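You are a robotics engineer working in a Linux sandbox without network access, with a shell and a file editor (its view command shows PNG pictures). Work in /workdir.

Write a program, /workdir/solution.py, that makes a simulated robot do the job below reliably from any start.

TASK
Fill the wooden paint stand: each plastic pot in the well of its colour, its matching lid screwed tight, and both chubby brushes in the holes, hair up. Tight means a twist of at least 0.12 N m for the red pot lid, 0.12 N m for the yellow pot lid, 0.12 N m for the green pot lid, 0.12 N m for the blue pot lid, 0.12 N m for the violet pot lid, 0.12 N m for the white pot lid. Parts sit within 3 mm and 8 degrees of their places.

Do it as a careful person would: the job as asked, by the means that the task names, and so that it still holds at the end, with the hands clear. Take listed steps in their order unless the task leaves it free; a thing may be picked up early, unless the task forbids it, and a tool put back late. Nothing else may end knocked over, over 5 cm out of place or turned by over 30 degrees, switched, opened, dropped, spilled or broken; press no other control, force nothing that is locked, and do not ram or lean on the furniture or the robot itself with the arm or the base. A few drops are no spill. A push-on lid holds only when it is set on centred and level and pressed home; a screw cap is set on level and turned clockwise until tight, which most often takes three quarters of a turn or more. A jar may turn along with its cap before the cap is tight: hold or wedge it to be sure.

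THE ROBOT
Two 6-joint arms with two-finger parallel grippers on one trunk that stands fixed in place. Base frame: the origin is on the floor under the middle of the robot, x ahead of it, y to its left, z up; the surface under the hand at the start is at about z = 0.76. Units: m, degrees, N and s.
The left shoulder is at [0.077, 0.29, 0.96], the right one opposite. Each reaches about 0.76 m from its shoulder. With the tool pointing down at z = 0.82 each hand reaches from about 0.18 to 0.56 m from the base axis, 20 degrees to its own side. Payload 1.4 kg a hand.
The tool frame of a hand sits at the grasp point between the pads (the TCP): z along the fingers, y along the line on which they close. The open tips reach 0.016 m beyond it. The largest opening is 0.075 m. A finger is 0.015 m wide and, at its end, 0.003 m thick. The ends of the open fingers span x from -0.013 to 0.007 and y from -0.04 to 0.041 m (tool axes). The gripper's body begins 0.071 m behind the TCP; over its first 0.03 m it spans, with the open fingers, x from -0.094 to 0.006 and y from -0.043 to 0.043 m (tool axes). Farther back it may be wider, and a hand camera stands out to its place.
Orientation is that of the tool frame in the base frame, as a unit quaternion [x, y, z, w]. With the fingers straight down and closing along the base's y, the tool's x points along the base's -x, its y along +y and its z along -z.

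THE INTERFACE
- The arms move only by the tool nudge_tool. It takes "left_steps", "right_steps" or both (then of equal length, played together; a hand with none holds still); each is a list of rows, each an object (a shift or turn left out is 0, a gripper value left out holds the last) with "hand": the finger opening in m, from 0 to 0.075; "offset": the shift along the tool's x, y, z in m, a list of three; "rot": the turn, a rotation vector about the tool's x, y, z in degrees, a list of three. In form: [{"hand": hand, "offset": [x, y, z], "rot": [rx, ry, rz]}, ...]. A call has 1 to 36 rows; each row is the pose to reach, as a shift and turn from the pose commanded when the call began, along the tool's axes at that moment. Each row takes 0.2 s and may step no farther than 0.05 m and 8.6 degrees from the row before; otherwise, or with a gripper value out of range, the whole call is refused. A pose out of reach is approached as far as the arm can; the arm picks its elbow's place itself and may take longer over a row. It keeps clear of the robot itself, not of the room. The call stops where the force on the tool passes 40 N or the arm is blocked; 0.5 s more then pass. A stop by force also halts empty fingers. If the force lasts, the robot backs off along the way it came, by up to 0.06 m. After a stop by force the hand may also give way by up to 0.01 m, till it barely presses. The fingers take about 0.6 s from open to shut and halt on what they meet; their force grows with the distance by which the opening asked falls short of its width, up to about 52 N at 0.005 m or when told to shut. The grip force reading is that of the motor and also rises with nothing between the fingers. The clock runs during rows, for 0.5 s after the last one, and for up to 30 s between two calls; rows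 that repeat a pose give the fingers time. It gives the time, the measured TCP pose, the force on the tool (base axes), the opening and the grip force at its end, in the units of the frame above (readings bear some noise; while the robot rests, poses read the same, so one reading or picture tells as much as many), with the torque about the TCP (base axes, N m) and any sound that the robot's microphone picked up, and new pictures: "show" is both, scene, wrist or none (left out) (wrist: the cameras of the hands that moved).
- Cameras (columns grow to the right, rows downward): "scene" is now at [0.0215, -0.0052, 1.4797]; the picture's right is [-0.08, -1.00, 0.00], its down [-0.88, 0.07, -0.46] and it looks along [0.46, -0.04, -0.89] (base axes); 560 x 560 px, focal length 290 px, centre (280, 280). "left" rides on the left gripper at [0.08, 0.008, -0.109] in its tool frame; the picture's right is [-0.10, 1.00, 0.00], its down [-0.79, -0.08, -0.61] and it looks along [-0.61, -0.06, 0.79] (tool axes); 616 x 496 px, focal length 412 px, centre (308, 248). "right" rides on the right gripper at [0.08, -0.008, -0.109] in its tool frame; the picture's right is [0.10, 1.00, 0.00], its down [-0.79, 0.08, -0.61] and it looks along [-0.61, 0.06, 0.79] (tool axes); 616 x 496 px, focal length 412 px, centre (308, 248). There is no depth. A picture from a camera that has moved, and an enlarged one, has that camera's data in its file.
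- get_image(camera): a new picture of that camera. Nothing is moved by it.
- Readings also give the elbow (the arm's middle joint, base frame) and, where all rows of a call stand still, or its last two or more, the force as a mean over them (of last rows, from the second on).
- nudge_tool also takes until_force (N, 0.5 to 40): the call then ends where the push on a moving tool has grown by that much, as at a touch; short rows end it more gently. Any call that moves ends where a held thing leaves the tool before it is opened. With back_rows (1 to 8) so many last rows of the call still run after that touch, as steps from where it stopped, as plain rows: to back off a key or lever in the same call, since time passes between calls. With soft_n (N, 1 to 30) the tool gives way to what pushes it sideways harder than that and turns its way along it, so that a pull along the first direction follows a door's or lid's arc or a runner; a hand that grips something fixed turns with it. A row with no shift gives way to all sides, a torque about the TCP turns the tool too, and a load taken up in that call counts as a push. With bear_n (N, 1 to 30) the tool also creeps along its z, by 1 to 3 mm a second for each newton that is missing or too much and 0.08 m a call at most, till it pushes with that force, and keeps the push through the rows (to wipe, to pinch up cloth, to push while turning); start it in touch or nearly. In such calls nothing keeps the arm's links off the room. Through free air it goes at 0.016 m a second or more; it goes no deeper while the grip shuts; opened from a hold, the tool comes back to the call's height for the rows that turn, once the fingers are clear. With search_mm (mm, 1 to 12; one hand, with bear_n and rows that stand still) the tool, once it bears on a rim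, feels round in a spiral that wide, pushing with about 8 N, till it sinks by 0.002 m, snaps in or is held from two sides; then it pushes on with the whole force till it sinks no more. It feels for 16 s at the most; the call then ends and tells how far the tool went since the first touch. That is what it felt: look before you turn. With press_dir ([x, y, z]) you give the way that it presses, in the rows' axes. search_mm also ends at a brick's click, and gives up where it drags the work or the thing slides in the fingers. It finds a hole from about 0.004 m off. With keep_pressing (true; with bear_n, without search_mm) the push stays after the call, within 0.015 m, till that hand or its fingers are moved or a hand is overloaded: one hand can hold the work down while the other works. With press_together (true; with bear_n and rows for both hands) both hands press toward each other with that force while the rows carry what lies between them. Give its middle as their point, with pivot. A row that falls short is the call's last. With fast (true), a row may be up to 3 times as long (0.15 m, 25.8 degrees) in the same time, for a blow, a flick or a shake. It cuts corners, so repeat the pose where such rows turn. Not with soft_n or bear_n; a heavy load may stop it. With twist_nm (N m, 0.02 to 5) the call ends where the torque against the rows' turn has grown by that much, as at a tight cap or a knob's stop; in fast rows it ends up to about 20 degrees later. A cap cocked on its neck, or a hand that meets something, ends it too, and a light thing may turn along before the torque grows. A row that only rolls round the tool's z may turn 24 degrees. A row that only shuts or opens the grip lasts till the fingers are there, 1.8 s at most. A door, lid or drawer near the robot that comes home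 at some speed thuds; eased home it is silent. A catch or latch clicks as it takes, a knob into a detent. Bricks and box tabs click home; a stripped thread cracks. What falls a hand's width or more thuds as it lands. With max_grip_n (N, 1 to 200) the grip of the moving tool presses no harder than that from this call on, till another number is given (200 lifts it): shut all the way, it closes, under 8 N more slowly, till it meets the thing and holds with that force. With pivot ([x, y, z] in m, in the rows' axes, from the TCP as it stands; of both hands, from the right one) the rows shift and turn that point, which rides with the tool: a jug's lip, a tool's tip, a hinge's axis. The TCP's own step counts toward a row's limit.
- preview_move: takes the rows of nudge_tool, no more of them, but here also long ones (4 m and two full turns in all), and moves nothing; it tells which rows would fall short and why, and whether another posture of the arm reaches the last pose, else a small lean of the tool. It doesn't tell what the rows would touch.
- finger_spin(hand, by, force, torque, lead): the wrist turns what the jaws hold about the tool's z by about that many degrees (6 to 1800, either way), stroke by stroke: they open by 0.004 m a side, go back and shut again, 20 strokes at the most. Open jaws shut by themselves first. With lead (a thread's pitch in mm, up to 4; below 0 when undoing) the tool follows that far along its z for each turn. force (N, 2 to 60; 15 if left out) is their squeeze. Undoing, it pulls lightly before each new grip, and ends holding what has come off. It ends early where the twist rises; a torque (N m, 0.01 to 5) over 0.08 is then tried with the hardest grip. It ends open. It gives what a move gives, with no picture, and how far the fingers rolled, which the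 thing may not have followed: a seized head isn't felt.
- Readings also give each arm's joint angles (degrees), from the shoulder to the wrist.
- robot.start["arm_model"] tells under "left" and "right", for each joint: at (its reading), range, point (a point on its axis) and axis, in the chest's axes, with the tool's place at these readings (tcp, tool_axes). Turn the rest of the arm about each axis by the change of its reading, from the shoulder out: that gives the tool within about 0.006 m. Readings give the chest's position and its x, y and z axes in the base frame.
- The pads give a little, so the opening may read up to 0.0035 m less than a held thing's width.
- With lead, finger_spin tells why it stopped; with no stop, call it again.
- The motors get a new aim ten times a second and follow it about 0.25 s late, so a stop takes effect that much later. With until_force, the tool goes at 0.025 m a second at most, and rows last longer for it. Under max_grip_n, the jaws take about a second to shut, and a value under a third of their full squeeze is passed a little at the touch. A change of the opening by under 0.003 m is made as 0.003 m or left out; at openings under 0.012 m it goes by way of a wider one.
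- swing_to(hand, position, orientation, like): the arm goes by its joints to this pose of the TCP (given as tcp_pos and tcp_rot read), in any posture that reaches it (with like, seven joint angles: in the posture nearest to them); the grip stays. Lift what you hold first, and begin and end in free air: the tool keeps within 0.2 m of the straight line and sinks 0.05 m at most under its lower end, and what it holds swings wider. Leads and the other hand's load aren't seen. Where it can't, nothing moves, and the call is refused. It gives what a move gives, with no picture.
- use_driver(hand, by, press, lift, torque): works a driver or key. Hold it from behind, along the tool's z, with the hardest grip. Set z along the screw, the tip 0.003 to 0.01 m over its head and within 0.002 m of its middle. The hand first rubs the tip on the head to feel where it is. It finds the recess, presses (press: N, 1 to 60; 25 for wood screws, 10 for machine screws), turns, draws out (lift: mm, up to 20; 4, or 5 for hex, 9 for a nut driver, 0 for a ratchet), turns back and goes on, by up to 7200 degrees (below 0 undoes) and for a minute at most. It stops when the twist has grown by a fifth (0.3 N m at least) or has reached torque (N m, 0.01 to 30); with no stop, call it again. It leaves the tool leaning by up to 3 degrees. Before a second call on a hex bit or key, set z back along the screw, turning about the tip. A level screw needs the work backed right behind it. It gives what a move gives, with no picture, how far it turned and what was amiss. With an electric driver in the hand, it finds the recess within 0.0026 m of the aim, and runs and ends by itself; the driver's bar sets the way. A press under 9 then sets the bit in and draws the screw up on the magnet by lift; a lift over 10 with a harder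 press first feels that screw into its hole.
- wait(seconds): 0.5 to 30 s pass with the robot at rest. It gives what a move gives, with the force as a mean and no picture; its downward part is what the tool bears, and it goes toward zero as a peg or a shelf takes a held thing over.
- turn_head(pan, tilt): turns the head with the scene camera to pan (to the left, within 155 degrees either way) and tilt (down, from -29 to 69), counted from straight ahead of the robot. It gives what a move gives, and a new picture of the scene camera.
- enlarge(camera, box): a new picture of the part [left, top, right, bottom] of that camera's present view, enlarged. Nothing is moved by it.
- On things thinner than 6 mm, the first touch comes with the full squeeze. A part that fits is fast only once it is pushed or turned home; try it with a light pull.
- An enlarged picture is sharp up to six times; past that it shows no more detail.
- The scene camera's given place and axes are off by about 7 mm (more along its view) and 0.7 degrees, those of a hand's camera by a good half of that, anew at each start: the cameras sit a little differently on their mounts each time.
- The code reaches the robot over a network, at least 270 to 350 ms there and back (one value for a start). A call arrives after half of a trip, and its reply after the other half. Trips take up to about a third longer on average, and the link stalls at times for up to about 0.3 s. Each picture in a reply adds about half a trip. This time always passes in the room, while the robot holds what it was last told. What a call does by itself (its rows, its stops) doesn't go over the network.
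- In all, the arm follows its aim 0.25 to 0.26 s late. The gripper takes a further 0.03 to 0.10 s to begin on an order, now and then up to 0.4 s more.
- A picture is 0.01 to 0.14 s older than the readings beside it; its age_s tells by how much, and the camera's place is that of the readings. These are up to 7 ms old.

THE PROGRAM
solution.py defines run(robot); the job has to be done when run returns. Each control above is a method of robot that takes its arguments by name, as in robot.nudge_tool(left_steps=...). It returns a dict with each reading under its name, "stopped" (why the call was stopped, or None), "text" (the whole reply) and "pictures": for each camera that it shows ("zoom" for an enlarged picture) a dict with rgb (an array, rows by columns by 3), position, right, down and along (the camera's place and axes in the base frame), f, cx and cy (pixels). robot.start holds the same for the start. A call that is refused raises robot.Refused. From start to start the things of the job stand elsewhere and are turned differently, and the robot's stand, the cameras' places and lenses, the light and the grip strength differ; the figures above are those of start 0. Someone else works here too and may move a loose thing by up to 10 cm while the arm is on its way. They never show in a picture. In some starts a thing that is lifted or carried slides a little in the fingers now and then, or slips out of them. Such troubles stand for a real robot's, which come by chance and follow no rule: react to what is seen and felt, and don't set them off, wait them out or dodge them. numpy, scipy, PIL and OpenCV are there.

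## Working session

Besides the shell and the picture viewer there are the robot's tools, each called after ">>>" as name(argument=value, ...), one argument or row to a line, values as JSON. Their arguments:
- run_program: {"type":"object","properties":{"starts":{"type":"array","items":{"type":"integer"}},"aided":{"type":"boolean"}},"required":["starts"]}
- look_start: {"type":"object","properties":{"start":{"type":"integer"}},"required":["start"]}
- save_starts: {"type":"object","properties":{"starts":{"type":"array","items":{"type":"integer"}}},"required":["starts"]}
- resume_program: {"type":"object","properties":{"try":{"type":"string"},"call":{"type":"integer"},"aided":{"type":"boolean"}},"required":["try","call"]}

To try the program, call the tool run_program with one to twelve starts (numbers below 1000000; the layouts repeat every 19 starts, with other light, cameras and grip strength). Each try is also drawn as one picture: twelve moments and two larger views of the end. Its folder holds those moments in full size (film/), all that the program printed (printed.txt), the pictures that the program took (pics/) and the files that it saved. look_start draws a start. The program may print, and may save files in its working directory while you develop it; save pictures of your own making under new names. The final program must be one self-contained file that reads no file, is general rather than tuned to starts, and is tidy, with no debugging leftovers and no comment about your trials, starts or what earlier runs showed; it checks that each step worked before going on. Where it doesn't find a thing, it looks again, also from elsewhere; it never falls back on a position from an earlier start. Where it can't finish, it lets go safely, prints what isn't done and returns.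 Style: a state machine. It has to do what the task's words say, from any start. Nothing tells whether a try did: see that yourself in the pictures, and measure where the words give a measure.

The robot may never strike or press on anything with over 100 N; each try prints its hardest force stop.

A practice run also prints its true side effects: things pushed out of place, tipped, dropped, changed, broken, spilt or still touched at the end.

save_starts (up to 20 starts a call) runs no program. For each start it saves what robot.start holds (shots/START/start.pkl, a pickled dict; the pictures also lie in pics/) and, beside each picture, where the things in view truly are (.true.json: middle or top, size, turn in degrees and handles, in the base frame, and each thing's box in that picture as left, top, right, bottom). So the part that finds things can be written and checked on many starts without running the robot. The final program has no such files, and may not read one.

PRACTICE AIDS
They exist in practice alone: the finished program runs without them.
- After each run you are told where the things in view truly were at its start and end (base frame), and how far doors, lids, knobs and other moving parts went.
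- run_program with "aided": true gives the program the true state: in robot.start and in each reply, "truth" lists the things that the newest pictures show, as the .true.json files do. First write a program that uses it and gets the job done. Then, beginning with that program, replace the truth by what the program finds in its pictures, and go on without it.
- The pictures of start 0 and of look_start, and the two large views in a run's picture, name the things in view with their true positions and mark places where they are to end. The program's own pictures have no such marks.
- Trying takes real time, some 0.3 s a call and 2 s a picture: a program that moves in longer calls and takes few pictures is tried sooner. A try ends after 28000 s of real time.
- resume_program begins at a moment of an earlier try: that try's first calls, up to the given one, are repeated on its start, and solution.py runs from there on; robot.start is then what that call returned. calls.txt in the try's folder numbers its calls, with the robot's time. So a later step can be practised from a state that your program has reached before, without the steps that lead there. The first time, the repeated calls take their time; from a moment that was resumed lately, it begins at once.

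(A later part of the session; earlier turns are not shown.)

```bash
cd /workdir && sed -n 420,836p job.py
```

```text
                    break
        else:
            raise Trouble(f'the hands cannot meet at the {thing}')
        self.park(taker)
        self.travel(giver, places[i] @ held)
        thing.pose = giver.load_pose
        if not self.take(taker, thing, thing.pose @ tools[j], lambda views: self.find_held(views, giver, spread(0.005, 3)), SIDE_TILTS):
            giver.grip = inv(giver.tool) @ thing.pose
            raise Trouble(f'the {thing} has turned in the {giver.side} hand')

    def hover(self, arm, goal, *but, height=HOVER, unveil=False):
        """Brings the load over a goal, a brush from the side; gives the goal, spun to suit.

        To unveil the goal, the load keeps as far aside as it takes for the hand's camera to see past it.
        """
        tools = goal @ SPINS @ inv(arm.grip)
        merits = self.rate_load(arm, goal, *but) - 0.03 * norm(arm.model.joints(tools) - arm.joints)
        best = self.varied(merits + np.abs(tools[:, 1, 2]) * (arm.load.kind == 'brush')).argmax()
        down = (tools[best] @ arm.model.mount)[:3, 1]
        aside = unveil * max(0.034 - 0.06 * down[2], 0) * unit(down * [1, 1, 0])
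        self.park(arm.other)
        self.travel(arm, shift(height * Z + aside) @ tools[best])
        return goal @ SPINS[best]

    def set_down(self, arm, goal):
        goal = self.hover(arm, goal, height=0.025)
        self.measure_load(arm)
        if not arm.load_upright:
            raise Trouble(f'the {arm.load} has turned in the {arm.side} hand')
        arm.glide(shift(0.003 * Z) @ aligned(arm.load_pose, goal) @ inv(arm.grip))
        arm.press(0.008)
        arm.release()

    def bring(self, thing, goal, *but):
        """Gets a thing into a hand that can set it at a goal, by way of the table or the other hand if need be."""
        grasps = GRASPS[thing.kind][0]
        for _ in range(7):
            holder = self.holder(thing)
            if holder and self.rate_load(holder, goal, *but).max() > 0.5:
                return holder
            spot = self.table.spot(thing, 0)
            final = {arm: self.rate_at(arm, thing, goal, grasps, *but).max(1) for arm in self.arms}
            staged = thing.kind == 'brush' or (not holder and stands_at(thing, spot))
            interim = {arm: -np.inf if staged else self.rate_at(arm, thing, spot, grasps).max(1) for arm in self.arms}
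            leaves_top_free = grasps[:, 2, 2] * (thing.kind != 'brush') - 30 * grasps[:, 2, 3] * (thing.kind == 'pot')
            prospects = {arm: np.maximum(2 * final[arm] - 0.5, np.maximum(interim[arm], leaves_top_free - 3)) for arm in self.arms}
            if not holder:
                self.pick_up(thing, prospects)
            elif not staged and self.rate_load(holder, spot).max() > 0.5:
                self.set_down(holder, spot)
            else:
                self.meet(holder, prospects[holder.other])
                holder.release()
                self.park(holder)
                self.measure_load(holder.other)
        raise Trouble(f'no grip on the {thing} suits its place')

    def land(self, arm, goal):
        """Brings the load's foot to a pose; the joints stick and slip, so that may take several approaches."""
        foot = SIZES[arm.load.kind][1] * Z
        for count in range(4):
            if count:
                arm.move(shift(0.016 * Z) @ arm.aim, 0.005)
            arm.glide(goal @ inv(arm.grip), 0.005)
            if norm((apply(arm.load_pose, foot) - apply(goal, foot))[:2]) < 0.0009:
                break

    def insert(self, arm, goal, depth, beside):
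        """Lowers the load to a goal of which the last depth lies in or over another part; tells if it went home, else lifts it.

        It aims beside the goal by so much along the line of sight, which pictures tell worst, and across it.
        """
        if not arm.load_upright:
            return False
        goal, ahead = aligned(arm.load_pose, goal), unit(arm.camera[:3, 2] * [1, 1, 0])

        def height():
            return arm.load_pose[2, 3] - goal[2, 3]

        self.land(arm, shift(beside @ [ahead, np.cross(Z, ahead)] + (depth + 0.004) * Z) @ goal)
        arm.press(height() - depth + 0.005)
        touch = arm.aim
        arm.bear(touch, PUSH)
        if depth > NECK_DEPTH and height() > depth - 0.004:
            arm.bear(touch, RUB)
        if height() < depth - 0.002:
            arm.move(shift(-(depth + 0.003) * Z) @ touch, 0.0025)
        arm.check_grip(arm.load)
        if -0.007 < height() < min(depth / 3, 0.005):
            return True
        arm.move(shift(0.025 * Z) @ touch, 0.005)
        return False

    def twirl(self, arm, lid, stroke, grasp):
        """Turns a lid in strokes, pressing so that its pot stays; a jar that turns as a whole soon walks off."""
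        turned, first = 0, lid.pose
        while True:
            arm.glide(lid.pose @ stroke[0] @ grasp, 0.006)
            arm.shut_on(lid)
            held, centre = inv(lid.pose @ stroke[0]) @ arm.tool, shift(arm.load_pose[:3, 3])
            arm.press(0.025)
            for part in np.array_split(stroke[1:], (len(stroke) + 8) // 10):
                arm.go(shift(-0.028 * Z) @ centre @ part @ held)
                turned += STROKE_STEP * len(part)
                lid.pose = shift(arm.load_pose[:3, 3])
                if turned > TABLE_TURN or (turned > 150 and norm((lid.pose - first)[:2, 3]) > 0.012):
                    return arm.move(arm.tool, 0.005)
            arm.move(arm.tool, 0.005)
            arm.load = None
            arm.set_opening(lid.opening)
            arm.go(shift(0.012 * Z) @ lid.pose @ stroke[::-1] @ grasp)

    def wring(self, arm, helper):
        """Turns a lid through one stroke while the helper holds the pot and feels the twist; tells if it came tight."""
        helper.settle()
        axis, start, idle = arm.load_pose, arm.aim, helper.torque
        turned, twists = 0, [0]
        while turned < AIR_TURN:
            turned += 3 if twists[-1] < SLIP_TWIST else 1.5
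            arm.go([axis @ spin(-turned) @ inv(axis) @ start])
            helper.check_grip(helper.load)
            twists.append(abs(helper.torque - idle))
            if twists[-1] > STOP_TWIST or min(twists[-10:]) > SLIP_TWIST:
                return True
        arm.set_opening(helper.load.opening)
        arm.go(axis @ spin(np.arange(-turned, 10, STROKE_STEP)) @ inv(axis) @ start)
        arm.glide(axis @ inv(arm.grip))
        arm.set_opening(0)
        arm.check_grip(helper.load)
        return False

    # ------------------------------------------------------------ states: each gives the next one

    def set_up(self):
        """Finds the stand, whose place sets the frame of all later measures."""
        self.park_both()
        pan, tilt = [(0, 60), (15, 52), (-15, 66)][self.troubles[None] % 3]
        head = camera_pose(self.robot.turn_head(pan=pan, tilt=tilt)['pictures']['scene'])
        middle = shift([0.48, 0, STAND_TOP])
        view = self.cameras['scene'].view(head, apply(middle, box((-0.23, -0.25, 0), (0.23, 0.25, 0))))
        rough = spot_stand(view, middle, 0.3, range(-30, 31, 6))
        self.cameras['scene'].balance(view, rough)
        seen = find_stand(view, rough, 0.03, HEAD_LEEWAY)
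        if seen is None:
            raise Trouble('the stand is not seen')
        stand = aligned(seen, shift(view.at_height(seen[:3, 3], STAND_TOP)))
        self.table, self.head = Table(stand), stand @ inv(seen) @ head
        return self.survey

    def survey(self):
        """Looks the table over with the head."""
        self.park_both()
        for arm in self.arms:
            if arm.load and arm.load.kind == 'lid' and arm.load.colour in self.covered:
                self.pot_hangs_on(arm)
        table = self.table
        corners = [apply(table.bench, box((-0.2, y - 0.2, 0), (0.16, y + 0.2, 0))) for y in (0, 0.36, -0.36)]
        areas = [(self.look_down(around), around) for around in corners]
        seen = find_stand(areas[0][0], table.stand, 0.12, HEAD_LEEWAY)
        if seen is not None:
            stand = aligned(seen, shift(areas[0][0].at_height(seen[:3, 3], STAND_TOP)))
            if norm(apply(stand, circle(0.1)) - apply(table.stand, circle(0.1))).max() > 0.003:
                for thing in self.done:
                    thing.pose = stand @ inv(table.stand) @ thing.pose
                table.stand = stand
            self.review(areas[0][0])
        self.confirm(areas)
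        self.search(areas)
        return self.calibrate if len(self.calibrated) < 2 else self.choose

    def calibrate(self):
        """Learns an arm's errors from pictures of the stand."""
        arm = next(arm for arm in self.arms if arm not in self.calibrated)
        stand, joints, cameras, miss = self.table.stand, [], [], 1
        arm.model.errors = arm.model.MEAN
        for way in CALIBRATION_VIEWS:
            self.go_over(arm, stand[:3, 3] + 0.02 * Y, *way)
            view = self.look(arm)
            rough = spot_stand(view, stand, 0.05, range(-9, 10, 3))
            self.cameras[arm.side].balance(view, rough)
            seen = find_stand(view, rough, 0.05, spread(0.01, [5, 5, 10]))
            if seen is not None:
                joints.append(arm.joints)
                cameras.append(stand @ inv(seen) @ view.camera)
                miss = arm.model.learn(np.array(joints), np.array(cameras))
        if len(joints) < 5 or miss > 0.003:
            raise Trouble(f'the {arm.side} arm does not agree with its camera')
        self.calibrated.add(arm)
        self.park(arm)
        return self.calibrate if len(self.calibrated) < 2 else self.choose

    def undone(self):
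        """The tasks that are left: colours, then brushes."""
        table = self.table
        return [colour for colour, group in table.paints.items() if group[0] not in self.done] + [brush for brush in table.brushes if brush not in self.done]

    def choose(self):
        """Keeps to a task through three troubles, then tries the others first; standing brushes would be in the way."""
        tasks = [task for task in self.undone() if self.troubles[task] < PATIENCE]
        self.task = min(tasks, key=lambda task: self.troubles[task] // 3 + 1.5 * (task not in WELLS), default=None)
        group = self.table.paints.get(self.task, [self.task])
        if any(arm.load and arm.load not in group for arm in self.arms):
            return self.put_aside
        if self.task is None:
            return None
        if any(thing.pose is None for thing in group):
            return self.seek
        if self.task in self.table.brushes:
            planted = any(norm(self.task.pose - home).max() < 1e-6 for home in self.table.homes(self.task))
            return self.inspect_brush if planted else self.plant_brush
        return self.seat_jar if self.task in self.tight else self.stage_pot

    def seek(self):
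        """Looks for missing things farther out with the head, then from the hands."""
        table = self.table
        for arm, way in [(None, 0), *product(self.arms, [(-0.08, 0.04), (0.08, 0.04), (0.08, 0.3), (-0.1, 0.3)])]:
            if arm is None:
                corners = [apply(table.bench, box((x - 0.2, y - 0.2, 0), (x + 0.2, y + 0.2, 0))) for x, y in product((-0.05, 0.25), (-0.55, -0.18, 0.18, 0.55))]
                self.search([(self.look_down(around), around) for around in corners])
            elif not arm.load:
                middle = apply(table.bench, [way[0], way[1] * arm.sign, 0])
                self.park(arm.other)
                self.go_over(arm, middle, 0, 15, 0, 0.29)
                self.search([(self.look(arm), middle + box((-0.16, -0.2, 0), (0.16, 0.2, 0)))])
            missing = [str(thing) for thing in table.paints.get(self.task, [self.task]) if thing.pose is None]
            if not missing:
                return self.choose
        self.troubles[self.task] += 2
        self.barren.clear()
        for mate in table.paints.get(self.task, []):
            if mate.pose is not None:
                self.missed(mate)
        raise Trouble('not found: ' + ', '.join(missing))

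    def stage_pot(self):
        """Stands the pot where a hand can turn a lid on it."""
        pot, *lid = self.table.paints[self.task]
        spot = self.table.spot(pot, -0.04)
        if self.holder(pot) or not stands_at(pot, spot):
            if lid and self.holder(lid[0]):
                return self.put_aside
            self.set_down(self.bring(pot, spot), spot)
        return self.set_lid if lid else self.screw_lid

    def set_lid(self):
        pot, lid = self.table.paints[self.task]
        for beside in BESIDE:
            goal = shift(pot.pose[:3, 3] + LID_SET * Z)
            arm = self.bring(lid, goal, pot)
            self.hover(arm, goal, pot, unveil=True)
            self.measure_load(arm)
            if self.task in self.covered and self.pot_hangs_on(arm):
                return self.stage_pot
            view = self.look(arm, apply(pot.pose, pot.outline() * 1.7)).behind([lid])
            if not self.find_resting([view], pot):
                raise self.missed(pot)
            if angle(pot.pose[:3, 2], Z) > 30:
                raise Trouble(f'the {pot} does not stand')
            pot.pose = find_standing(view, pot)
            self.covered.add(self.task)
            if self.insert(arm, shift(pot.pose[:3, 3] + LID_SET * Z), NECK_DEPTH, beside):
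                arm.release()
                self.table.paints[self.task] = [Thing('jar', self.task, shift([*lid.pose[:2, 3], pot.pose[2, 3]]))]
                return self.screw_lid
        raise Trouble(f'the {lid} does not go onto its pot')

    def screw_lid(self):
        """Screws the lid most of the way on, and sees that the pot comes along when it is lifted."""
        jar = self.table.paints[self.task][0]
        lid = Thing('lid', jar.colour, shift(jar.pose[:3, 3] + LID_SET * Z))
        grasp = pose(DOWN, 0.0115 * Z)
        strokes = {arm: arm.stroke(lid.pose, grasp, self.table.obstacles(jar)) for arm in self.arms}
        arm = max(self.arms, key=lambda arm: min(len(strokes[arm]), 36) - 5 * norm(arm.tool[:3, 3] - lid.pose[:3, 3]))
        stroke = strokes[arm]
        if len(stroke) < 12:
            raise Trouble(f'no hand can turn the {lid}')
        self.park(arm.other)
        arm.set_opening(lid.opening)
        self.travel(arm, shift(0.045 * Z) @ lid.pose @ stroke[0] @ grasp)
        place, merit = find_near([self.look_at(arm, lid, 0.015)], lid, lid.pose, spread([0.01, 0.01, 0.002], 3), lid.pose @ stroke[0] @ grasp)
        if merit < CLOSE_MERIT['lid']:
            raise Trouble(f'the {lid} is not on its pot')
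        lid.pose = shift(place[:3, 3])
        self.twirl(arm, lid, stroke, grasp)
        arm.move(shift(0.05 * Z) @ arm.aim, 0.006)
        if not self.pot_hangs_on(arm):
            self.table.paints[self.task] = [Thing('pot', jar.colour, shift([*lid.pose[:2, 3], jar.pose[2, 3]])), lid]
            raise Trouble(f'the {lid} has not taken hold')
        self.measure_load(arm)
        return self.tighten_lid

    def tighten_lid(self):
        """One hand holds the pot from below and feels the twist while the other turns the lid."""
        jar = self.table.paints[self.task][0]
        arm, grasps = self.holder(jar), GRASPS['jar'][0]
        helper = arm.other
        self.meet(arm, np.where((grasps[:, 2, 2] > 0.999) & (grasps[:, 2, 3] < 0), 0, -np.inf), AIR_TURN)
        tight = any(self.wring(arm, helper) for _ in range(4))
        helper.release()
        self.park(helper)
        if not tight:
            raise Trouble(f'the {jar.colour} lid does not come tight')
        self.tight.add(self.task)
        self.measure_load(arm)
        return self.seat_jar

    def seat_jar(self):
        jar = self.table.paints[self.task][0]
        home = self.table.homes(jar)[0]
        for beside in BESIDE:
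            arm = self.bring(jar, home)
            self.hover(arm, home)
            self.measure_load(arm)
            error = self.anchor(self.look(arm).behind([jar, *self.done]))
            if error is None:
                raise Trouble('the stand is not where it was')
            if self.insert(arm, inv(error) @ home, WELL_DEPTH, beside):
                arm.release()
                jar.pose = home
                return self.inspect_jar
        raise Trouble(f'the {jar} does not go into its well')

    def inspect_jar(self):
        """Sees with the head, the hands clear, that the jar stands in its well."""
        jar = self.table.paints[self.task][0]
        self.park_both()
        view = self.look_down(apply(jar.pose, jar.outline() * 1.3)).of(jar, self.done)
        merit = find_home([view], jar, jar.pose)[1]
        if merit < (0.66 if jar.colour == 'white' else 0.48):
            raise Trouble(f'the {jar} is not seen in its well')
        self.done[jar] = merit
        return self.survey

    def plant_brush(self):
        """The other hand looks how the brush hangs over its hole and, before it is let go, that it has gone in."""
        brush, foot = self.task, SIZES['brush'][1] * Z
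        home = next(home for home in self.table.homes(brush) if not self.table.taken(home[:3, 3], brush))
        for beside in BESIDE:
            arm = self.bring(brush, home)
            spun = self.hover(arm, home, height=HOLE_DEPTH + 0.035)
            arm.glide(shift((HOLE_DEPTH + 0.018) * Z) @ spun @ inv(arm.grip))
            brush.pose = expected = arm.load_pose
            if not self.find_held(self.views_of_brush(arm.other, brush, home, arm.camera[:3, 3]), arm, spread(0.003, 3)):
                raise self.missed(brush)
            arm.grip = inv(arm.tool) @ brush.pose
            if norm(apply(brush.pose, foot) - apply(expected, foot)) > 0.008 or not self.insert(arm, home, HOLE_DEPTH, beside):
                continue
            upright = shift((apply(arm.load_pose, foot) - apply(home, foot)) * [1, 1, 0]) @ aligned(arm.load_pose, home)
            arm.glide(upright @ inv(arm.grip))
            place, merit = find_home(self.views_of_brush(arm.other, brush, home, arm.camera[:3, 3], exact=False), brush, home)
            if merit > PLANTED_MERIT and norm((place - home)[:2, 3]) < 0.006:
                arm.release()
                brush.pose = home
                return self.inspect_brush
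            arm.move(shift((HOLE_DEPTH + 0.025) * Z) @ arm.aim, 0.005)
        raise Trouble(f'the {brush} does not go into its hole')

    def inspect_brush(self):
        """Sees from two sides that the brush stands upright in its hole."""
        brush, home = self.task, self.task.pose
        for arm in self.arms[::-1]:
            self.park(arm.other)
            place, merit = find_home(self.views_of_brush(arm, brush, home, self.head[:3, 3]), brush, home)
            if merit > PLANTED_MERIT and norm((place - home)[:2, 3]) < 0.0025:
                self.done[brush] = PLANTED_MERIT
                return self.survey
        brush.pose = place if merit > PLANTED_MERIT else None
        raise Trouble(f'the {brush} does not stand upright in its hole')

    def recover(self):
        """Lets go of what is not properly held, and draws the fingers away from what they stand around."""
        for arm in self.arms[::1 if self.arms[0].load and self.arms[0].grip[2, 2] > 0 else -1]:
            thing = arm.load
            if thing and not arm.fits(thing):
                arm.load = None
                thing.pose = thing.pose if self.holder(thing) else None
                arm.withdraw(thing.opening)
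            elif thing and (arm.other.load is thing or thing not in self.table.things()):
                arm.release()
            elif not thing and self.table and any(other.distance(apply(arm.tool, 0.01 * Z)) < 0.012 for other in self.table.placed()):
                arm.withdraw(min(max(arm.opening + 0.012, 0.028), 0.075))
        return self.survey if self.table else self.set_up

    def put_aside(self):
        """Sets down what a hand holds on the free strip, standing or lying as its grip allows."""
        arm = next(arm for arm in self.arms if arm.load)
        thing = arm.load
        strip, handy = self.table.strip()
        lying = shift(thing.radius * Z) @ spin(np.array([0.0, 180, 90, 270])) @ spin(90.0, Y)
        standing = shift(-SIZES[thing.kind][1] * Z)
        stances = {'brush': lying[2:], 'lid': [standing, standing @ pose(DOWN)]}.get(thing.kind, [standing, *lying])
        places = (strip[::3, None] @ np.array(stances)).reshape(-1, 4, 4)
        rooms = clearance(places, thing.outline(), self.table.obstacles(thing), 0, 0.04)
        merits = 10 * rooms + (handy[::3, None] - 0.02 * np.arange(len(stances))).ravel() - 0.1 * np.abs(places[:, 1, 3])
        for drop, i in product((0.001, 0.006, 0.012, 0.02, 0.03), np.argsort(-merits)):
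            goal = shift(drop * Z) @ places[i]
            if rooms[i] > 0.01 and np.isfinite(self.rate_load(arm, goal).max()):
                arm.move(self.hover(arm, goal, height=0.025) @ inv(arm.grip), 0.005)
                arm.release()
                return self.survey
        raise Trouble(f'there is no place to put the {thing} down')

    def run(self, state):
        while state:
            try:
                state = state()
            except (Trouble, self.robot.Refused) as trouble:
                print('trouble:', trouble)
                self.troubles[self.task] += 1
                state = self.recover if self.troubles[self.task] < PATIENCE + 4 else None
        for task in self.undone() if self.table else ['the stand was not found']:
            print('not done:', task)


def run(robot):
    job = Job(robot)
    job.run(job.set_up)
```

```bash
cd /workdir && cat dbg.py | head -200; cat off.py; cat rv.py; ls runs/056_start137 | head -80
```

```text
from job import *
# ---- development harness (never part of the final program)
import pickle,time,os,glob,traceback
np.set_printoptions(precision=1,suppress=True,linewidth=170)
RESUME=PRE=None; FORCE=24
import builtins
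LOG=[]
def print(*a):
    LOG.append(' '.join(str(x) for x in a)); open('log.txt','a').write(LOG[-1]+'\n')
class Proxy:
    def __init__(s,robot,n=0): s.r=robot; s.n=n; s.start=robot.start; s.Refused=robot.Refused; s.truth={}; s.note(robot.start)
    def note(s,r):
        for t in r.get('truth',[]) or []:
            s.truth[t['name']+(str(t['centre']) if 'chubby' in t['name'] else '')]=dict(t,n=s.n)
    def __getattr__(s,k):
        f=getattr(s.r,k)
        def call(**kw):
            s.n+=1; r=f(**kw); s.note(r); s.last=r
            odd=[l for l in r['text'].split('\n') if l.strip() and not l.startswith(('time:','left_','right_','chest','head pan','left joints allow','right joints allow'))]
            odd=[l for l in odd if not l.startswith('stops so far')]
            if odd and k not in('enlarge','get_image','turn_head'): print('  #%d SAYS'%s.n,k,' | '.join(odd)[:400])
            return r
        return call
def truth_of(P,th,kind=None):
    kind=kind or th.kind; name={'pot':'%s paint pot','jar':'%s paint pot','lid':'%s pot lid','brush':'%s paintbrush'}[kind]%th.colour
    c=[t for k,t in P.truth.items() if t['name']==name and t['n']>=P.n-1]
    return min(c,key=lambda t:norm(np.array(t['centre'])-th.pose[:3,3])) if c else None
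def cmp(J,th):
    t=truth_of(J.robot,th)
    return 'm%.2f '%JOB[1]+('' if t is None else 'err %s tilt %.0f/%d'%((th.pose[:3,3]-t['centre']-J.off)*1e3,angle(th.pose[:3,2],Z),t['tilt']))
def wrap(name,after):
    f=getattr(Job,name)
    def g(J,*a,**k):
        r=f(J,*a,**k); after(J,r,*a); return r
    g.__name__=name; setattr(Job,name,g)
def gd(arm):
    g=arm.grip; return 'grip %s lean %.0f/%.1f w %.1f'%(g[:3,3]*1e3,np.degrees(np.arctan2(g[0,2],-g[2,2])),np.degrees(g[1,2]),arm.opening*1e3)
wrap('find_resting',lambda J,r,views,th:print('  #%d rest'%J.robot.n,th,len(views),'' if r else 'WEAK',th.pose[:3,3]*1e3,cmp(J,th)))
wrap('pot_hangs_on',lambda J,r,arm:print('  #%d HANGS'%J.robot.n,r,'%.2f'%LASTFIT[0]))
LASTFIT=[0]
wrap('find_held',lambda J,r,views,h,l:print('  #%d held'%J.robot.n,h.side,h.load,len(views),'' if r else 'WEAK','moved',(inv(h.tool)@h.load.pose-h.grip)[:3,3]*1e3,'%.1f deg'%angle(h.load.pose[:3,2],h.load_pose[:3,2]),cmp(J,h.load)))
wrap('take',lambda J,r,arm,th,*a:print('  #%d take'%J.robot.n,arm.side,th,r and gd(arm)))
wrap('anchor',lambda J,r,v:print('  #%d anchor FAILED'%J.robot.n) if r is None else print('  #%d anchor'%J.robot.n,(apply(r,J.table.stand[:3,3])-J.table.stand[:3,3])*1e3,np.degrees(untwist(r)[3:])))
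wrap('insert',lambda J,r,arm,goal,d,n:print('  #%d INSERT'%J.robot.n,arm.side,arm.load,r,'h %.1f'%((GRIPZ[0]-goal[2,3])*1e3),(arm.load_pose-goal)[:3,3]*1e3,'tilt %.1f'%angle(arm.load_pose[:3,2],Z),gd(arm),'lands',PECKS.pop('n',0),'beside',n*1e3))
PECKS=Counter()

wrap('set_down',lambda J,r,arm,goal:print('  #%d down'%J.robot.n,arm.side,goal[:3,3]*1e3))
_view=Camera.view
def view(c,*a,**k):
    v=_view(c,*a,**k); v.n=c.robot.n
    VIEWS[v.n]=(v.camera.copy(),v.focal,v.centre,cv2.imencode('.png',(v.open*255).astype(np.uint8))[1],cv2.imencode('.jpg',(v.rgb[...,::-1]*255).round().clip(0,255).astype(np.uint8),[1,97,cv2.IMWRITE_JPEG_SAMPLING_FACTOR,cv2.IMWRITE_JPEG_SAMPLING_FACTOR_444])[1],[])
    return v
Camera.view=view
_fit=fit
def fit(views,looks,guess,*a,**k):
    r=_fit(views,looks,guess,*a,**k); LASTFIT[0]=r[1]
    for v in views:
        if hasattr(v,'n'): VIEWS[v.n][5].append((getattr(looks,'of','stand'),r[0],r[1]))
    return r
CASES=[]
def log_case(name):
    f=globals()[name]
    def g(views,thing,*a):
        r=f(views,thing,*a); t=thing.pose is not None and truth_of(JOB[0].robot,thing)
        CASES.append((name,[v.n for v in views],[v.camera for v in views],(thing.kind,thing.colour,thing.pose),a,r,t and (np.array(t['centre'])+JOB[0].off,t['tilt']))); JOB[1]=r[1]; return r
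    globals()[name]=g
JOB=[None,0]; log_case('find_again'); log_case('find_near')
_looks_of=looks_of
def looks_of(th):
    l=_looks_of(th); l.of=(th.kind,th.colour); return l
VIEWS={}
def snapshot(J,state):
    r=J.robot
    def pid(o):
        return 'robot' if o is r else None
    with open('state_%04d_%s.pkl'%(r.n,state.__name__),'wb') as f:
        arms=[{k:v for k,v in vars(a).items() if k not in('robot','model','load','readings','other')}|{'errors':a.model.errors,'mount':a.model.nominal_mount,'load':J.table.things().index(a.load) if a.load and a.load in J.table.things() else None} for a in J.arms]
        T=J.table; th=T.things() if T else []
        pickle.dump(dict(state=state.__name__,n=r.n,arms=arms,off=J.off,readings={k:v for k,v in J.arms[0].readings.items() if k not in('pictures','truth')},
          firsts={k:c.first for k,c in J.cameras.items()},gains={k:c.gains for k,c in J.cameras.items()},widths=J.widths,head=J.head,task=J.task if not isinstance(J.task,Thing) else th.index(J.task),
          table=T and dict(bench=T.bench,stand=T.stand,things=[(t.kind,t.colour,t.pose) for t in th]),
          cal=[a.side for a in J.calibrated],done=[th.index(t) for t in J.done],covered=J.covered,tight=J.tight),f)
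def restore(robot,file):
    D=pickle.load(open(file,'rb')); P=Proxy(robot,D['n']); P.start=dict(D['readings'],pictures=D['firsts'])
    J=Job(P); T=J.table=Table(D['table']['bench']); T.stand=D['table']['stand']; th=[Thing(*t) for t in D['table']['things']]
    T.paints={c:[t for t in th if t.colour==c] for c in WELLS}; T.brushes=[t for t in th if t.kind=='brush']
    for a,d in zip(J.arms,D['arms']):
        a.model.errors,a.model.nominal_mount=d.pop('errors'),d.pop('mount'); l=d.pop('load'); vars(a).update(d); a.load=None if l is None else th[l]
    J.off,J.head,J.covered,J.tight=D['off'],D['head'],D['covered'],D['tight']; J.task=th[D['task']] if isinstance(D['task'],int) else D['task']
    [T.note(b,b.pose) for b in T.brushes if not any(a.load is b for a in J.arms)]
    J.widths=D.get('widths',{'pot':[.0345],'lid':[.0356]})
    for k,g in D.get('gains',{}).items(): J.cameras[k].gains=g
    J.calibrated={a for a in J.arms if a.side in D['cal']}; J.done={th[i]:.6 if th[i].kind=='jar' else .45 for i in D['done']}
    return J,getattr(J,D['state'])
def run(robot):
    if RESUME: J,state=restore(robot,glob.glob(RESUME)[0])
    else: J=Job(Proxy(robot)); J.off=np.zeros(3); state=J.set_up
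    JOB[0]=J
    JOB[0]=J; t0=time.time(); names=('set_up survey calibrate choose stage_pot set_lid screw_lid tighten_lid seat_jar plant_brush recover put_aside seek inspect_jar inspect_brush').split()
    for name in names:
        if not hasattr(Job,name): continue
        def make(f,name):
            def g(J):
                if name!='choose': snapshot(J,g); print('#%d %s %s t=%.0f real=%.0f'%(J.robot.n,name,J.task or '',J.arms[0].readings['time'],time.time()-t0))
                r=f(J)
                if name=='set_up':
                    t=J.robot.truth.get('paint stand'); s=J.table.stand[:3,3]
                    J.off=s-np.r_[t['centre'][:2] if t else (round((s[0]-.365)/.05)*.05+.365,round(s[1]/.05)*.05),.788]; print('  stand',s*1e3,'off',J.off*1e3)
                if name=='survey': print('  lost',[str(t) for t in J.table.things() if t.pose is None])
                if STOP and STOP(J,name): return None
                return r
            g.__name__=name; return g
        setattr(Job,name,make(getattr(Job,name),name))
    try: J.run(getattr(J,(PRE and PRE(J) or state).__name__))
    except Exception: print(traceback.format_exc())
    finally:
        pickle.dump(VIEWS,open('views.pkl','wb')); pickle.dump(CASES,open('cases.pkl','wb'))
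        print('glides',len(GL),np.percentile(GL or [0],[50,90,99,100])*1e3); print('END #%d t=%.0f real=%.0f done %d troubles %d'%(J.robot.n,J.arms[0].readings['time'],time.time()-t0,len(J.done),sum(J.troubles.values())))
        builtins.print('\n'.join([l[:110] if 'Traceback' not in l else l[-500:] for l in LOG if l.startswith(('only','trouble','Traceback','END'))][-6:]))
STOP=None

_find_home=find_home
def find_home(views,th,home):
    p,m=_find_home(views,th,home); print('  INSPECT',th,'%.2f'%m,(p-home)[:3,3]*1e3,'tilt %.1f'%angle(p[:3,2],Z)); return p,m
_wring=Job.wring
def wring(J,arm,helper):
    tw=[]; helper.check_grip=lambda th:(tw.append(helper.torque),Arm.check_grip(helper,th))[1]
    try: r=_wring(J,arm,helper)
    finally: del helper.check_grip
    print('  twists',r,len(tw),' '.join('%d'%(100*abs(t-tw[0])) for t in tw[-14:])); return r
Job.wring=wring
# fault injection: DROPS = {kind: probability per travel}, at most MAXDROPS in a run
DROPS={}; MAXDROPS=[3]; EARLY=True; DICE=[]
_travel=Arm.travel
def travel(arm,path):
    J=JOB[0]
    if not DICE: DICE.append(np.random.default_rng(int(abs(J.robot.start['left_tcp_pos'][0])*1e4+abs(J.robot.start['right_tcp_pos'][1])*1e7)))
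    low=arm.load and Thing(arm.load.kind,None,arm.load_pose).bottom()<.84 and not arm.other.load
    if path is not None and arm.load and MAXDROPS[0]>0 and (low or not EARLY) and DICE[0].random()<DROPS.get(arm.load.kind,0):
        MAXDROPS[0]-=1; k=DICE[0].integers(1,4 if EARLY else len(path)+1); arm.go(path[:k])
        print('  #%d DROP'%J.robot.n,arm.load,'at',arm.load_pose[:3,3]*1e3,'axis',arm.load_pose[:3,2])
        arm.set_opening(arm.opening+.012); arm.settle(); arm.set_opening(0); arm.command=arm.read
        J.troubles[J.task]+=0; raise Trouble('injected drop')
    return _travel(arm,path)
Arm.travel=travel
def brush_first(J,k=0):
    J.task=J.table.brushes[k]; J.survey(); return J.plant_brush

_release=Arm.release
def release(arm):
    th=arm.load; _release(arm)
    if th.kind in('brush','jar') and th.pose[0,3]>JOB[0].table.stand[0,3]-.07 and th.pose[2,3]<.86 and JOB[0].robot.truth:
        P=JOB[0].robot; P.get_image(camera=arm.side); t=truth_of(P,th)
        if t: print('  SEATED',th,'off',min([(t['centre']+JOB[0].off-h[:3,3])*1e3 for h in JOB[0].table.homes(th)],key=norm),'tilt',t['tilt'])
Arm.release=release

_nudge=Arm.nudge
def nudge(arm,rows,**o):
    r=_nudge(arm,rows); F=np.array(arm.readings[arm.side+'_force'])
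    if norm(F)>FORCE: print('  #%d FORCE'%arm.robot.n,arm.side,F,'q',np.degrees(arm.joints),'at',arm.tool[:3,3]*1e3)
    d=untwist(inv(arm.command)@arm.read)
    if norm(d[:3])>(.04 if arm.load else .016) or norm(d[3:])>.1: print('  #%d LAG'%arm.robot.n,arm.side,'cmd',arm.command[:3,3]*1e3,'read',arm.read[:3,3]*1e3,'deg',np.degrees(d[3:]),'q',np.degrees(arm.joints))
    return r
Arm.nudge=nudge

wrap('meet',lambda J,r,g,*a:print('  #%d met at'%J.robot.n,(g.load_pose[:3,3]-J.table.bench[:3,3]*[1,0,0])*1e3,'axis',g.load_pose[:3,2]))

_glide=Arm.glide
def glide(arm,goal,stage=.01):
    errs=[]; go=arm.go
    def go2(path):
        go(path); errs.append((arm.tool-arm.model.true(arm.model.joints_read(arm.command)-arm.lag))[:3,3])
    arm.go=go2
    try: _glide(arm,goal,stage)
    finally:
        del arm.go; PECKS.update('n'); e=max(errs,key=norm,default=0*Z); GL.append(norm(e))
        if norm(e)>.008: print('  #%d GLIDE'%arm.robot.n,arm.side,'worst',e*1e3,'of',norm(np.array(errs))*1e3)
Arm.glide=glide; GL=[]

_wr=Arm.within_reach
def within_reach(arm,t):
    r=_wr(arm,t); a=angle(r[:3,2],t[:3,2])
    if a>.5: print('  LEANT %.0f margins %.1f -> %.1f'%(a,arm.model.margin(t),arm.model.margin(r)))
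    return r
Arm.within_reach=within_reach
_cg=Arm.check_grip; GRIPZ=[0]
def check_grip(arm,th):
    if arm.load: GRIPZ[0]=arm.load_pose[2,3]
    _cg(arm,th)
Arm.check_grip=check_grip
MISS={}; MAXMISS=[4]
_insert=Job.insert
def insert(J,arm,goal,d,beside):
    if DICE and MAXMISS[0]>0 and DICE[0].random()<MISS.get(arm.load.kind,0):
        MAXMISS[0]-=1; a=DICE[0].random()*6.28; beside=DICE[0].uniform(.004,.006)*np.array([np.cos(a),np.sin(a)]); print('  MISS',beside*1e3)
    return _insert(J,arm,goal,d,beside)
Job.insert=insert
# offline restore of a logged state
import sys,glob,types,re
src=open('solution.py').read(); exec(src)
class Fake:
    Refused=RuntimeError; start={}
def state(run,n):
    return restore(Fake(),glob.glob(f'runs/{run}/state_%04d*.pkl'%n)[0])[0]
print=builtins.print
# rv.py RUN n n n ... : show logged views with the last fit drawn
from dv import *
def load(run,want=lambda n:True):
    V={}
    for n,(cam,f,c,op,im,fits) in pickle.load(open(f'runs/{run}'+'/views.pkl','rb')).items():
        if not want(n): continue
        v=View(dict(rgb=cv2.imdecode(im,1)[...,::-1],f=f,cx=c[0]+.5,cy=c[1]+.5),cam); v.open=(cv2.imdecode(op,0)>0).astype(np.float32); v.fits=fits; V[n]=v
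    for c in pickle.load(open(f'runs/{run}'+'/cases.pkl','rb')):
        for n in c[1]:
            if c[5][0] is not None and n in V: V[n].fits.append((c[3][:2],c[5][0],c[5][1]))
    return V
def show(v,fits=None,w=420,text=''):
    im=(v.rgb[...,::-1]*255).astype(np.uint8).copy(); k=w/im.shape[1]; im=cv2.resize(im,None,fx=k,fy=k,interpolation=cv2.INTER_AREA)
    op=cv2.resize(v.open,im.shape[1::-1]); im[(op>0.05)&(op<.95)]=(0,255,0)
    for of,P,s in (v.fits[-1:] if fits is None else fits):
        looks=StandLooks() if of=='stand' else looks_of(Thing(*of,None))
        for p in ((v.pixels(apply(P,looks.contour(apply(inv(P),v.eye))[0]))+.5)*k-.5).round().astype(int):
            if 0<=p[0]<im.shape[1] and 0<=p[1]<im.shape[0]: im[p[1]:p[1]+2,p[0]:p[0]+2]=(0,255,255)
        text+=' %.2f'%s
    out=np.zeros((int(w*496/616)+1,w,3),np.uint8) if v.rgb.shape[0]!=v.rgb.shape[1] else np.zeros((w,w,3),np.uint8); out[:im.shape[0]]=im[:out.shape[0]]
    return label(out,text)
if __name__=='__main__':
    rs=[tuple(map(int,(a+'-'+a).split('-')[:2])) for a in sys.argv[2:]]
    V=load(sys.argv[1],lambda n:any(lo<=n<=hi for lo,hi in rs)); ns=[]
    for a in sys.argv[2:]:
        lo,hi=map(int,(a+'-'+a).split('-')[:2]); ns+=[n for n in V if lo<=n<=hi]
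    w=420 if len(ns)<=9 else 320
    ims=[show(V[n],w=w,text=str(n)) for n in ns]; h=max(i.shape[0] for i in ims)
    sheet([np.pad(i,((0,h-i.shape[0]),(0,0),(0,0))) for i in ims],min(len(ims),3 if len(ns)<=9 else 4))
calls.txt
cases.pkl
film
film.png
log.txt
pics
printed.txt
solution.py
state_0000_set_up.pkl
state_0004_survey.pkl
state_0007_calibrate.pkl
state_0028_calibrate.pkl
state_0049_stage_pot.pkl
state_0099_set_lid.pkl
state_0137_screw_lid.pkl
state_0184_tighten_lid.pkl
state_0222_seat_jar.pkl
state_0269_inspect_jar.pkl
state_0272_survey.pkl
state_0275_stage_pot.pkl
state_0302_set_lid.pkl
state_0339_screw_lid.pkl
state_0375_tighten_lid.pkl
state_0450_seat_jar.pkl
state_0498_inspect_jar.pkl
state_0501_survey.pkl
state_0504_stage_pot.pkl
state_0531_set_lid.pkl
state_0568_screw_lid.pkl
state_0616_tighten_lid.pkl
state_0651_seat_jar.pkl
state_0710_inspect_jar.pkl
state_0713_survey.pkl
state_0716_stage_pot.pkl
state_0742_set_lid.pkl
state_0784_screw_lid.pkl
state_0822_tighten_lid.pkl
state_0891_seat_jar.pkl
state_0942_inspect_jar.pkl
state_0946_survey.pkl
state_0949_stage_pot.pkl
state_0976_set_lid.pkl
state_1014_screw_lid.pkl
state_1061_tighten_lid.pkl
state_1096_seat_jar.pkl
state_1144_inspect_jar.pkl
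state_1148_survey.pkl
state_1151_stage_pot.pkl
state_1178_set_lid.pkl
state_1233_screw_lid.pkl
state_1280_tighten_lid.pkl
state_1318_seat_jar.pkl
state_1365_inspect_jar.pkl
state_1368_survey.pkl
state_1371_plant_brush.pkl
state_1428_recover.pkl
state_1428_survey.pkl
state_1435_plant_brush.pkl
state_1489_inspect_brush.pkl
state_1498_survey.pkl
state_1501_plant_brush.pkl
state_1546_inspect_brush.pkl
state_1557_survey.pkl
views.pkl
```

```bash
cd /workdir && grep -h -E "SAYS|FORCE" runs/056_start*/log.txt | cut -c1-330 | head -50; echo; grep -n -B12 -A6 "leant on" runs/056_start137/log.txt | cut -c1-260
```

```text
  #1428 SAYS nudge_tool the left forearm leant on something, up to 13 N | stopped in row 8 (left hand): the arm was blocked; the commanded pose is now the measured one
  #1328 SAYS nudge_tool right hand out of reach, approached as far as the arm can: row 3 (row 3: joint 4 at its end (1 is at the shoulder); short by 0.007 m and 0.0 degrees)
  #218 SAYS nudge_tool heard: thud | stopped in row 14 (right hand): the held thing left the tool; the commanded pose is now the measured one
  #317 SAYS nudge_tool stopped in row 4 (left hand): the held thing left the tool; the commanded pose is now the measured one
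  #1070 SAYS nudge_tool stopped in row 16 (right hand): the held thing left the tool; the commanded pose is now the measured one
  #1469 SAYS nudge_tool left hand out of reach, approached as far as the arm can: row 13 (row 13: the arm would meet the other arm; short by 0.015 m and 2.0 degrees)
  #1482 SAYS nudge_tool left hand out of reach, approached as far as the arm can: row 13 (row 13: the arm would meet the other arm; short by 0.02 m and 2.0 degrees)
  #1495 SAYS nudge_tool left hand out of reach, approached as far as the arm can: row 13 (row 13: the arm would meet the other arm; short by 0.021 m and 2.0 degrees)
  #858 SAYS nudge_tool the left forearm leant on something, up to 5 N
  #859 SAYS nudge_tool the left forearm leant on something, up to 10 N
  #860 SAYS nudge_tool left hand out of reach, approached as far as the arm can: row 2 (row 2: joint 4 at its end (1 is at the shoulder); short by 0.004 m and 4.0 degrees) | the left forearm leant on something, up to 8 N
  #1264 SAYS nudge_tool stopped in row 8 (right hand): the held thing left the tool; the commanded pose is now the measured one

280-#1371 plant_brush chubby brush t=2688 real=1818
281-  #1376 rest chubby brush 1  [ 494.4 -131.1  785.6] m0.55 err [-1.3 -0.2  1.6] tilt 91/90
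282-  #1379 rest chubby brush 2  [ 495.9 -131.9  784.6] m0.59 err [ 0.2 -1.   0.6] tilt 90/90
283-  #1386 take left chubby brush grip [ 0.2 -0.   6.2] lean -143/0.0 w 10.9
284-  #1394 held left chubby brush 1  moved [3.9 2.1 2.3] 1.8 deg m0.87 err [ 4.1  4.  -4. ] tilt 90/90
285-  #1398 held left chubby brush 2  moved [2.5 1.8 3.9] 0.7 deg m0.77 err [ 2.9  2.  -3.4] tilt 90/90
286-  #1405 take right chubby brush grip [30.5 -0.  35.5] lean -45/0.0 w 10.2
287-  #1405 met at [ -0.4 -29.3 866.1] axis [ 0. -1. -0.]
288-  #1414 GLIDE right worst [-2.9 -1.2 -7.8] of [8.4 3.1 0.8]
289-  #1418 anchor [ 0.6 -0.4 -0. ] [ 0.  -0.1 -0.3]
290-  #1421 anchor [ 0.7  0.5 -0. ] [ 0.2  0.  -0.1]
291-  #1423 held right chubby brush 2  moved [ 4.7 -1.2 -3.3] 0.4 deg m0.81 err [ 2.3 -1.3 -1.5] tilt 1/0
292:  #1428 SAYS nudge_tool the left forearm leant on something, up to 13 N | stopped in row 8 (left hand): the arm was blocked; the commanded pose is now the measured one
293-trouble: the left arm stopped in row 8 (left hand): the arm was blocked; the commanded pose is now the measured one
294-#1428 recover chubby brush t=2838 real=1915
295-#1428 survey chubby brush t=2838 real=1915
296-  INSPECT red jar 0.66 [-2.   0.1 -0.2] tilt 2.1
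297-  INSPECT green jar 0.70 [-1.3 -0.1 -0.1] tilt 1.5
298-  INSPECT violet jar 0.75 [-1.6  0.2 -0.2] tilt 1.7
```

```bash
cd /workdir && ls runs/056_start137/film; sed -n 1,5p runs/056_start137/calls.txt | cut -c1-300; grep -n -E "^ *(141[4-9]|142[0-9]|143[0-2])\b" runs/056_start137/calls.txt | cut -c1-400; ls runs/056_start137/pics | tail -30; sed -n 292,330p runs/056_start137/log.txt | cut -c1-200
```

```text
00_0s.png
01_79s.png
02_182s.png
03_291s.png
04_451s.png
05_852s.png
06_1049s.png
07_1440s.png
08_1774s.png
09_2185s.png
10_2981s.png
11_3172s.png
1 3.8 s nudge_tool
2 7.8 s nudge_tool
3 9.2 s turn_head
4 9.7 s enlarge
5 10.6 s enlarge
1414:1414 2795.3 s nudge_tool
1415:1415 2801.3 s nudge_tool
1416:1416 2804.6 s nudge_tool
1417:1417 2805.9 s wait
1418:1418 2806.3 s enlarge
1419:1419 2811.2 s nudge_tool
1420:1420 2812.6 s wait
1421:1421 2813.0 s enlarge
1422:1422 2819.0 s nudge_tool
1423:1423 2824.7 s nudge_tool
1424:1424 2827.5 s nudge_tool
1425:1425 2828.8 s nudge_tool
1426:1426 2830.1 s nudge_tool
1427:1427 2836.2 s nudge_tool
1428:1428 2838.5 s nudge_tool
1429:1429 2844.4 s nudge_tool
1430:1430 2846.7 s nudge_tool
1431:1431 2852.4 s nudge_tool
1432:1432 2854.3 s nudge_tool
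822_zoom.json
822_zoom.png
826_zoom.json
826_zoom.png
830_zoom.json
830_zoom.png
847_zoom.json
847_zoom.png
879_zoom.json
879_zoom.png
881_zoom.json
881_zoom.png
888_zoom.json
888_zoom.png
891_zoom.json
891_zoom.png
951_zoom.json
951_zoom.png
955_zoom.json
955_zoom.png
971_zoom.json
971_zoom.png
974_zoom.json
974_zoom.png
986_zoom.json
986_zoom.png
989_zoom.json
989_zoom.png
991_left.json
991_left.png
  #1428 SAYS nudge_tool the left forearm leant on something, up to 13 N | stopped in row 8 (left hand): the arm was blocked; the commanded pose is now the measured one
trouble: the left arm stopped in row 8 (left hand): the arm was blocked; the commanded pose is now the measured one
#1428 recover chubby brush t=2838 real=1915
#1428 survey chubby brush t=2838 real=1915
  INSPECT red jar 0.66 [-2.   0.1 -0.2] tilt 2.1
  INSPECT green jar 0.70 [-1.3 -0.1 -0.1] tilt 1.5
  INSPECT violet jar 0.75 [-1.6  0.2 -0.2] tilt 1.7
  INSPECT yellow jar 0.61 [-2.5  0.1 -0.2] tilt 1.5
  INSPECT blue jar 0.74 [-1.9 -0.1 -0.1] tilt 1.6
  INSPECT white jar 0.83 [-1.1  0.8 -0.1] tilt 1.5
  lost []
#1435 plant_brush chubby brush t=2854 real=1927
  #1444 anchor [ 0.7 -0.1 -0.5] [ 0.1 -0.2 -0.3]
  #1447 anchor [ 0.8  0.2 -0.2] [ 0.1 -0.1 -0.2]
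  #1449 held right chubby brush 2  moved [-1.1  0.1  0.9] 0.1 deg m0.77 err [ 2.6  0.2 -1.9] tilt 0/0
  #1457 INSERT right chubby brush False h 20.5 [ 0.7 -2.  34.3] tilt 0.5 grip [34.1 -1.1 33.1] lean -45/-0.0 w 10.2 lands 8 beside [0. 0.]
  #1464 anchor [ 0.5  0.  -0.1] [ 0.1 -0.1 -0.2]
  #1468 anchor [-0.8 -2.6 -1.1] [ 0.1 -0.1 -0.4]
  #1470 held right chubby brush 2  moved [-1.   0.1  0.2] 0.6 deg m0.78 err [ 2.4  0.4 -1.6] tilt 0/1
  #1476 INSERT right chubby brush True h -0.9 [ 0.4  1.4 -0.9] tilt 0.8 grip [33.2 -1.  33.3] lean -45/-0.4 w 10.2 lands 2 beside [0. 0.]
  #1481 anchor [ 1.1 -0.1 -0.5] [ 0.1 -0.1 -0.2]
  #1484 anchor [ 0.1 -0.  -0.8] [ 0.1  0.  -0.2]
  INSPECT chubby brush 0.82 [ 0.2  0.3 -1. ] tilt 0.4
  SEATED chubby brush off [-1.7 -0.7  1. ] tilt 0
#1489 inspect_brush chubby brush t=2996 real=2029
  #1492 anchor [-0.5 -1.6  2.4] [ 0.4 -0.2 -0.2]
  #1496 anchor [-3.9 -1.3  2.2] [ 0.1 -0.2  0.1]
  INSPECT chubby brush 0.84 [ 0.4 -0.1 -1.1] tilt 0.4
#1498 survey chubby brush t=3021 real=2043
  INSPECT red jar 0.66 [-1.9  0.2 -0.2] tilt 1.8
  INSPECT green jar 0.70 [-1.4 -0.2 -0.1] tilt 1.6
  INSPECT violet jar 0.74 [-1.6  0.6 -0.2] tilt 1.6
  INSPECT yellow jar 0.60 [-2.5  0.  -0.2] tilt 1.6
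  INSPECT blue jar 0.74 [-1.9 -0.2 -0.1] tilt 1.6
  INSPECT white jar 0.83 [-0.9  0.7 -0.1] tilt 1.2
  INSPECT chubby brush 0.88 [-0.5  0.5  0.1] tilt 0.4
  lost []
#1501 plant_brush chubby brush t=3021 real=2048
  #1506 rest chubby brush 1  [467.4 268.1 785.5] m0.79 err [-5.3 -0.   1.5] tilt 91/90
```

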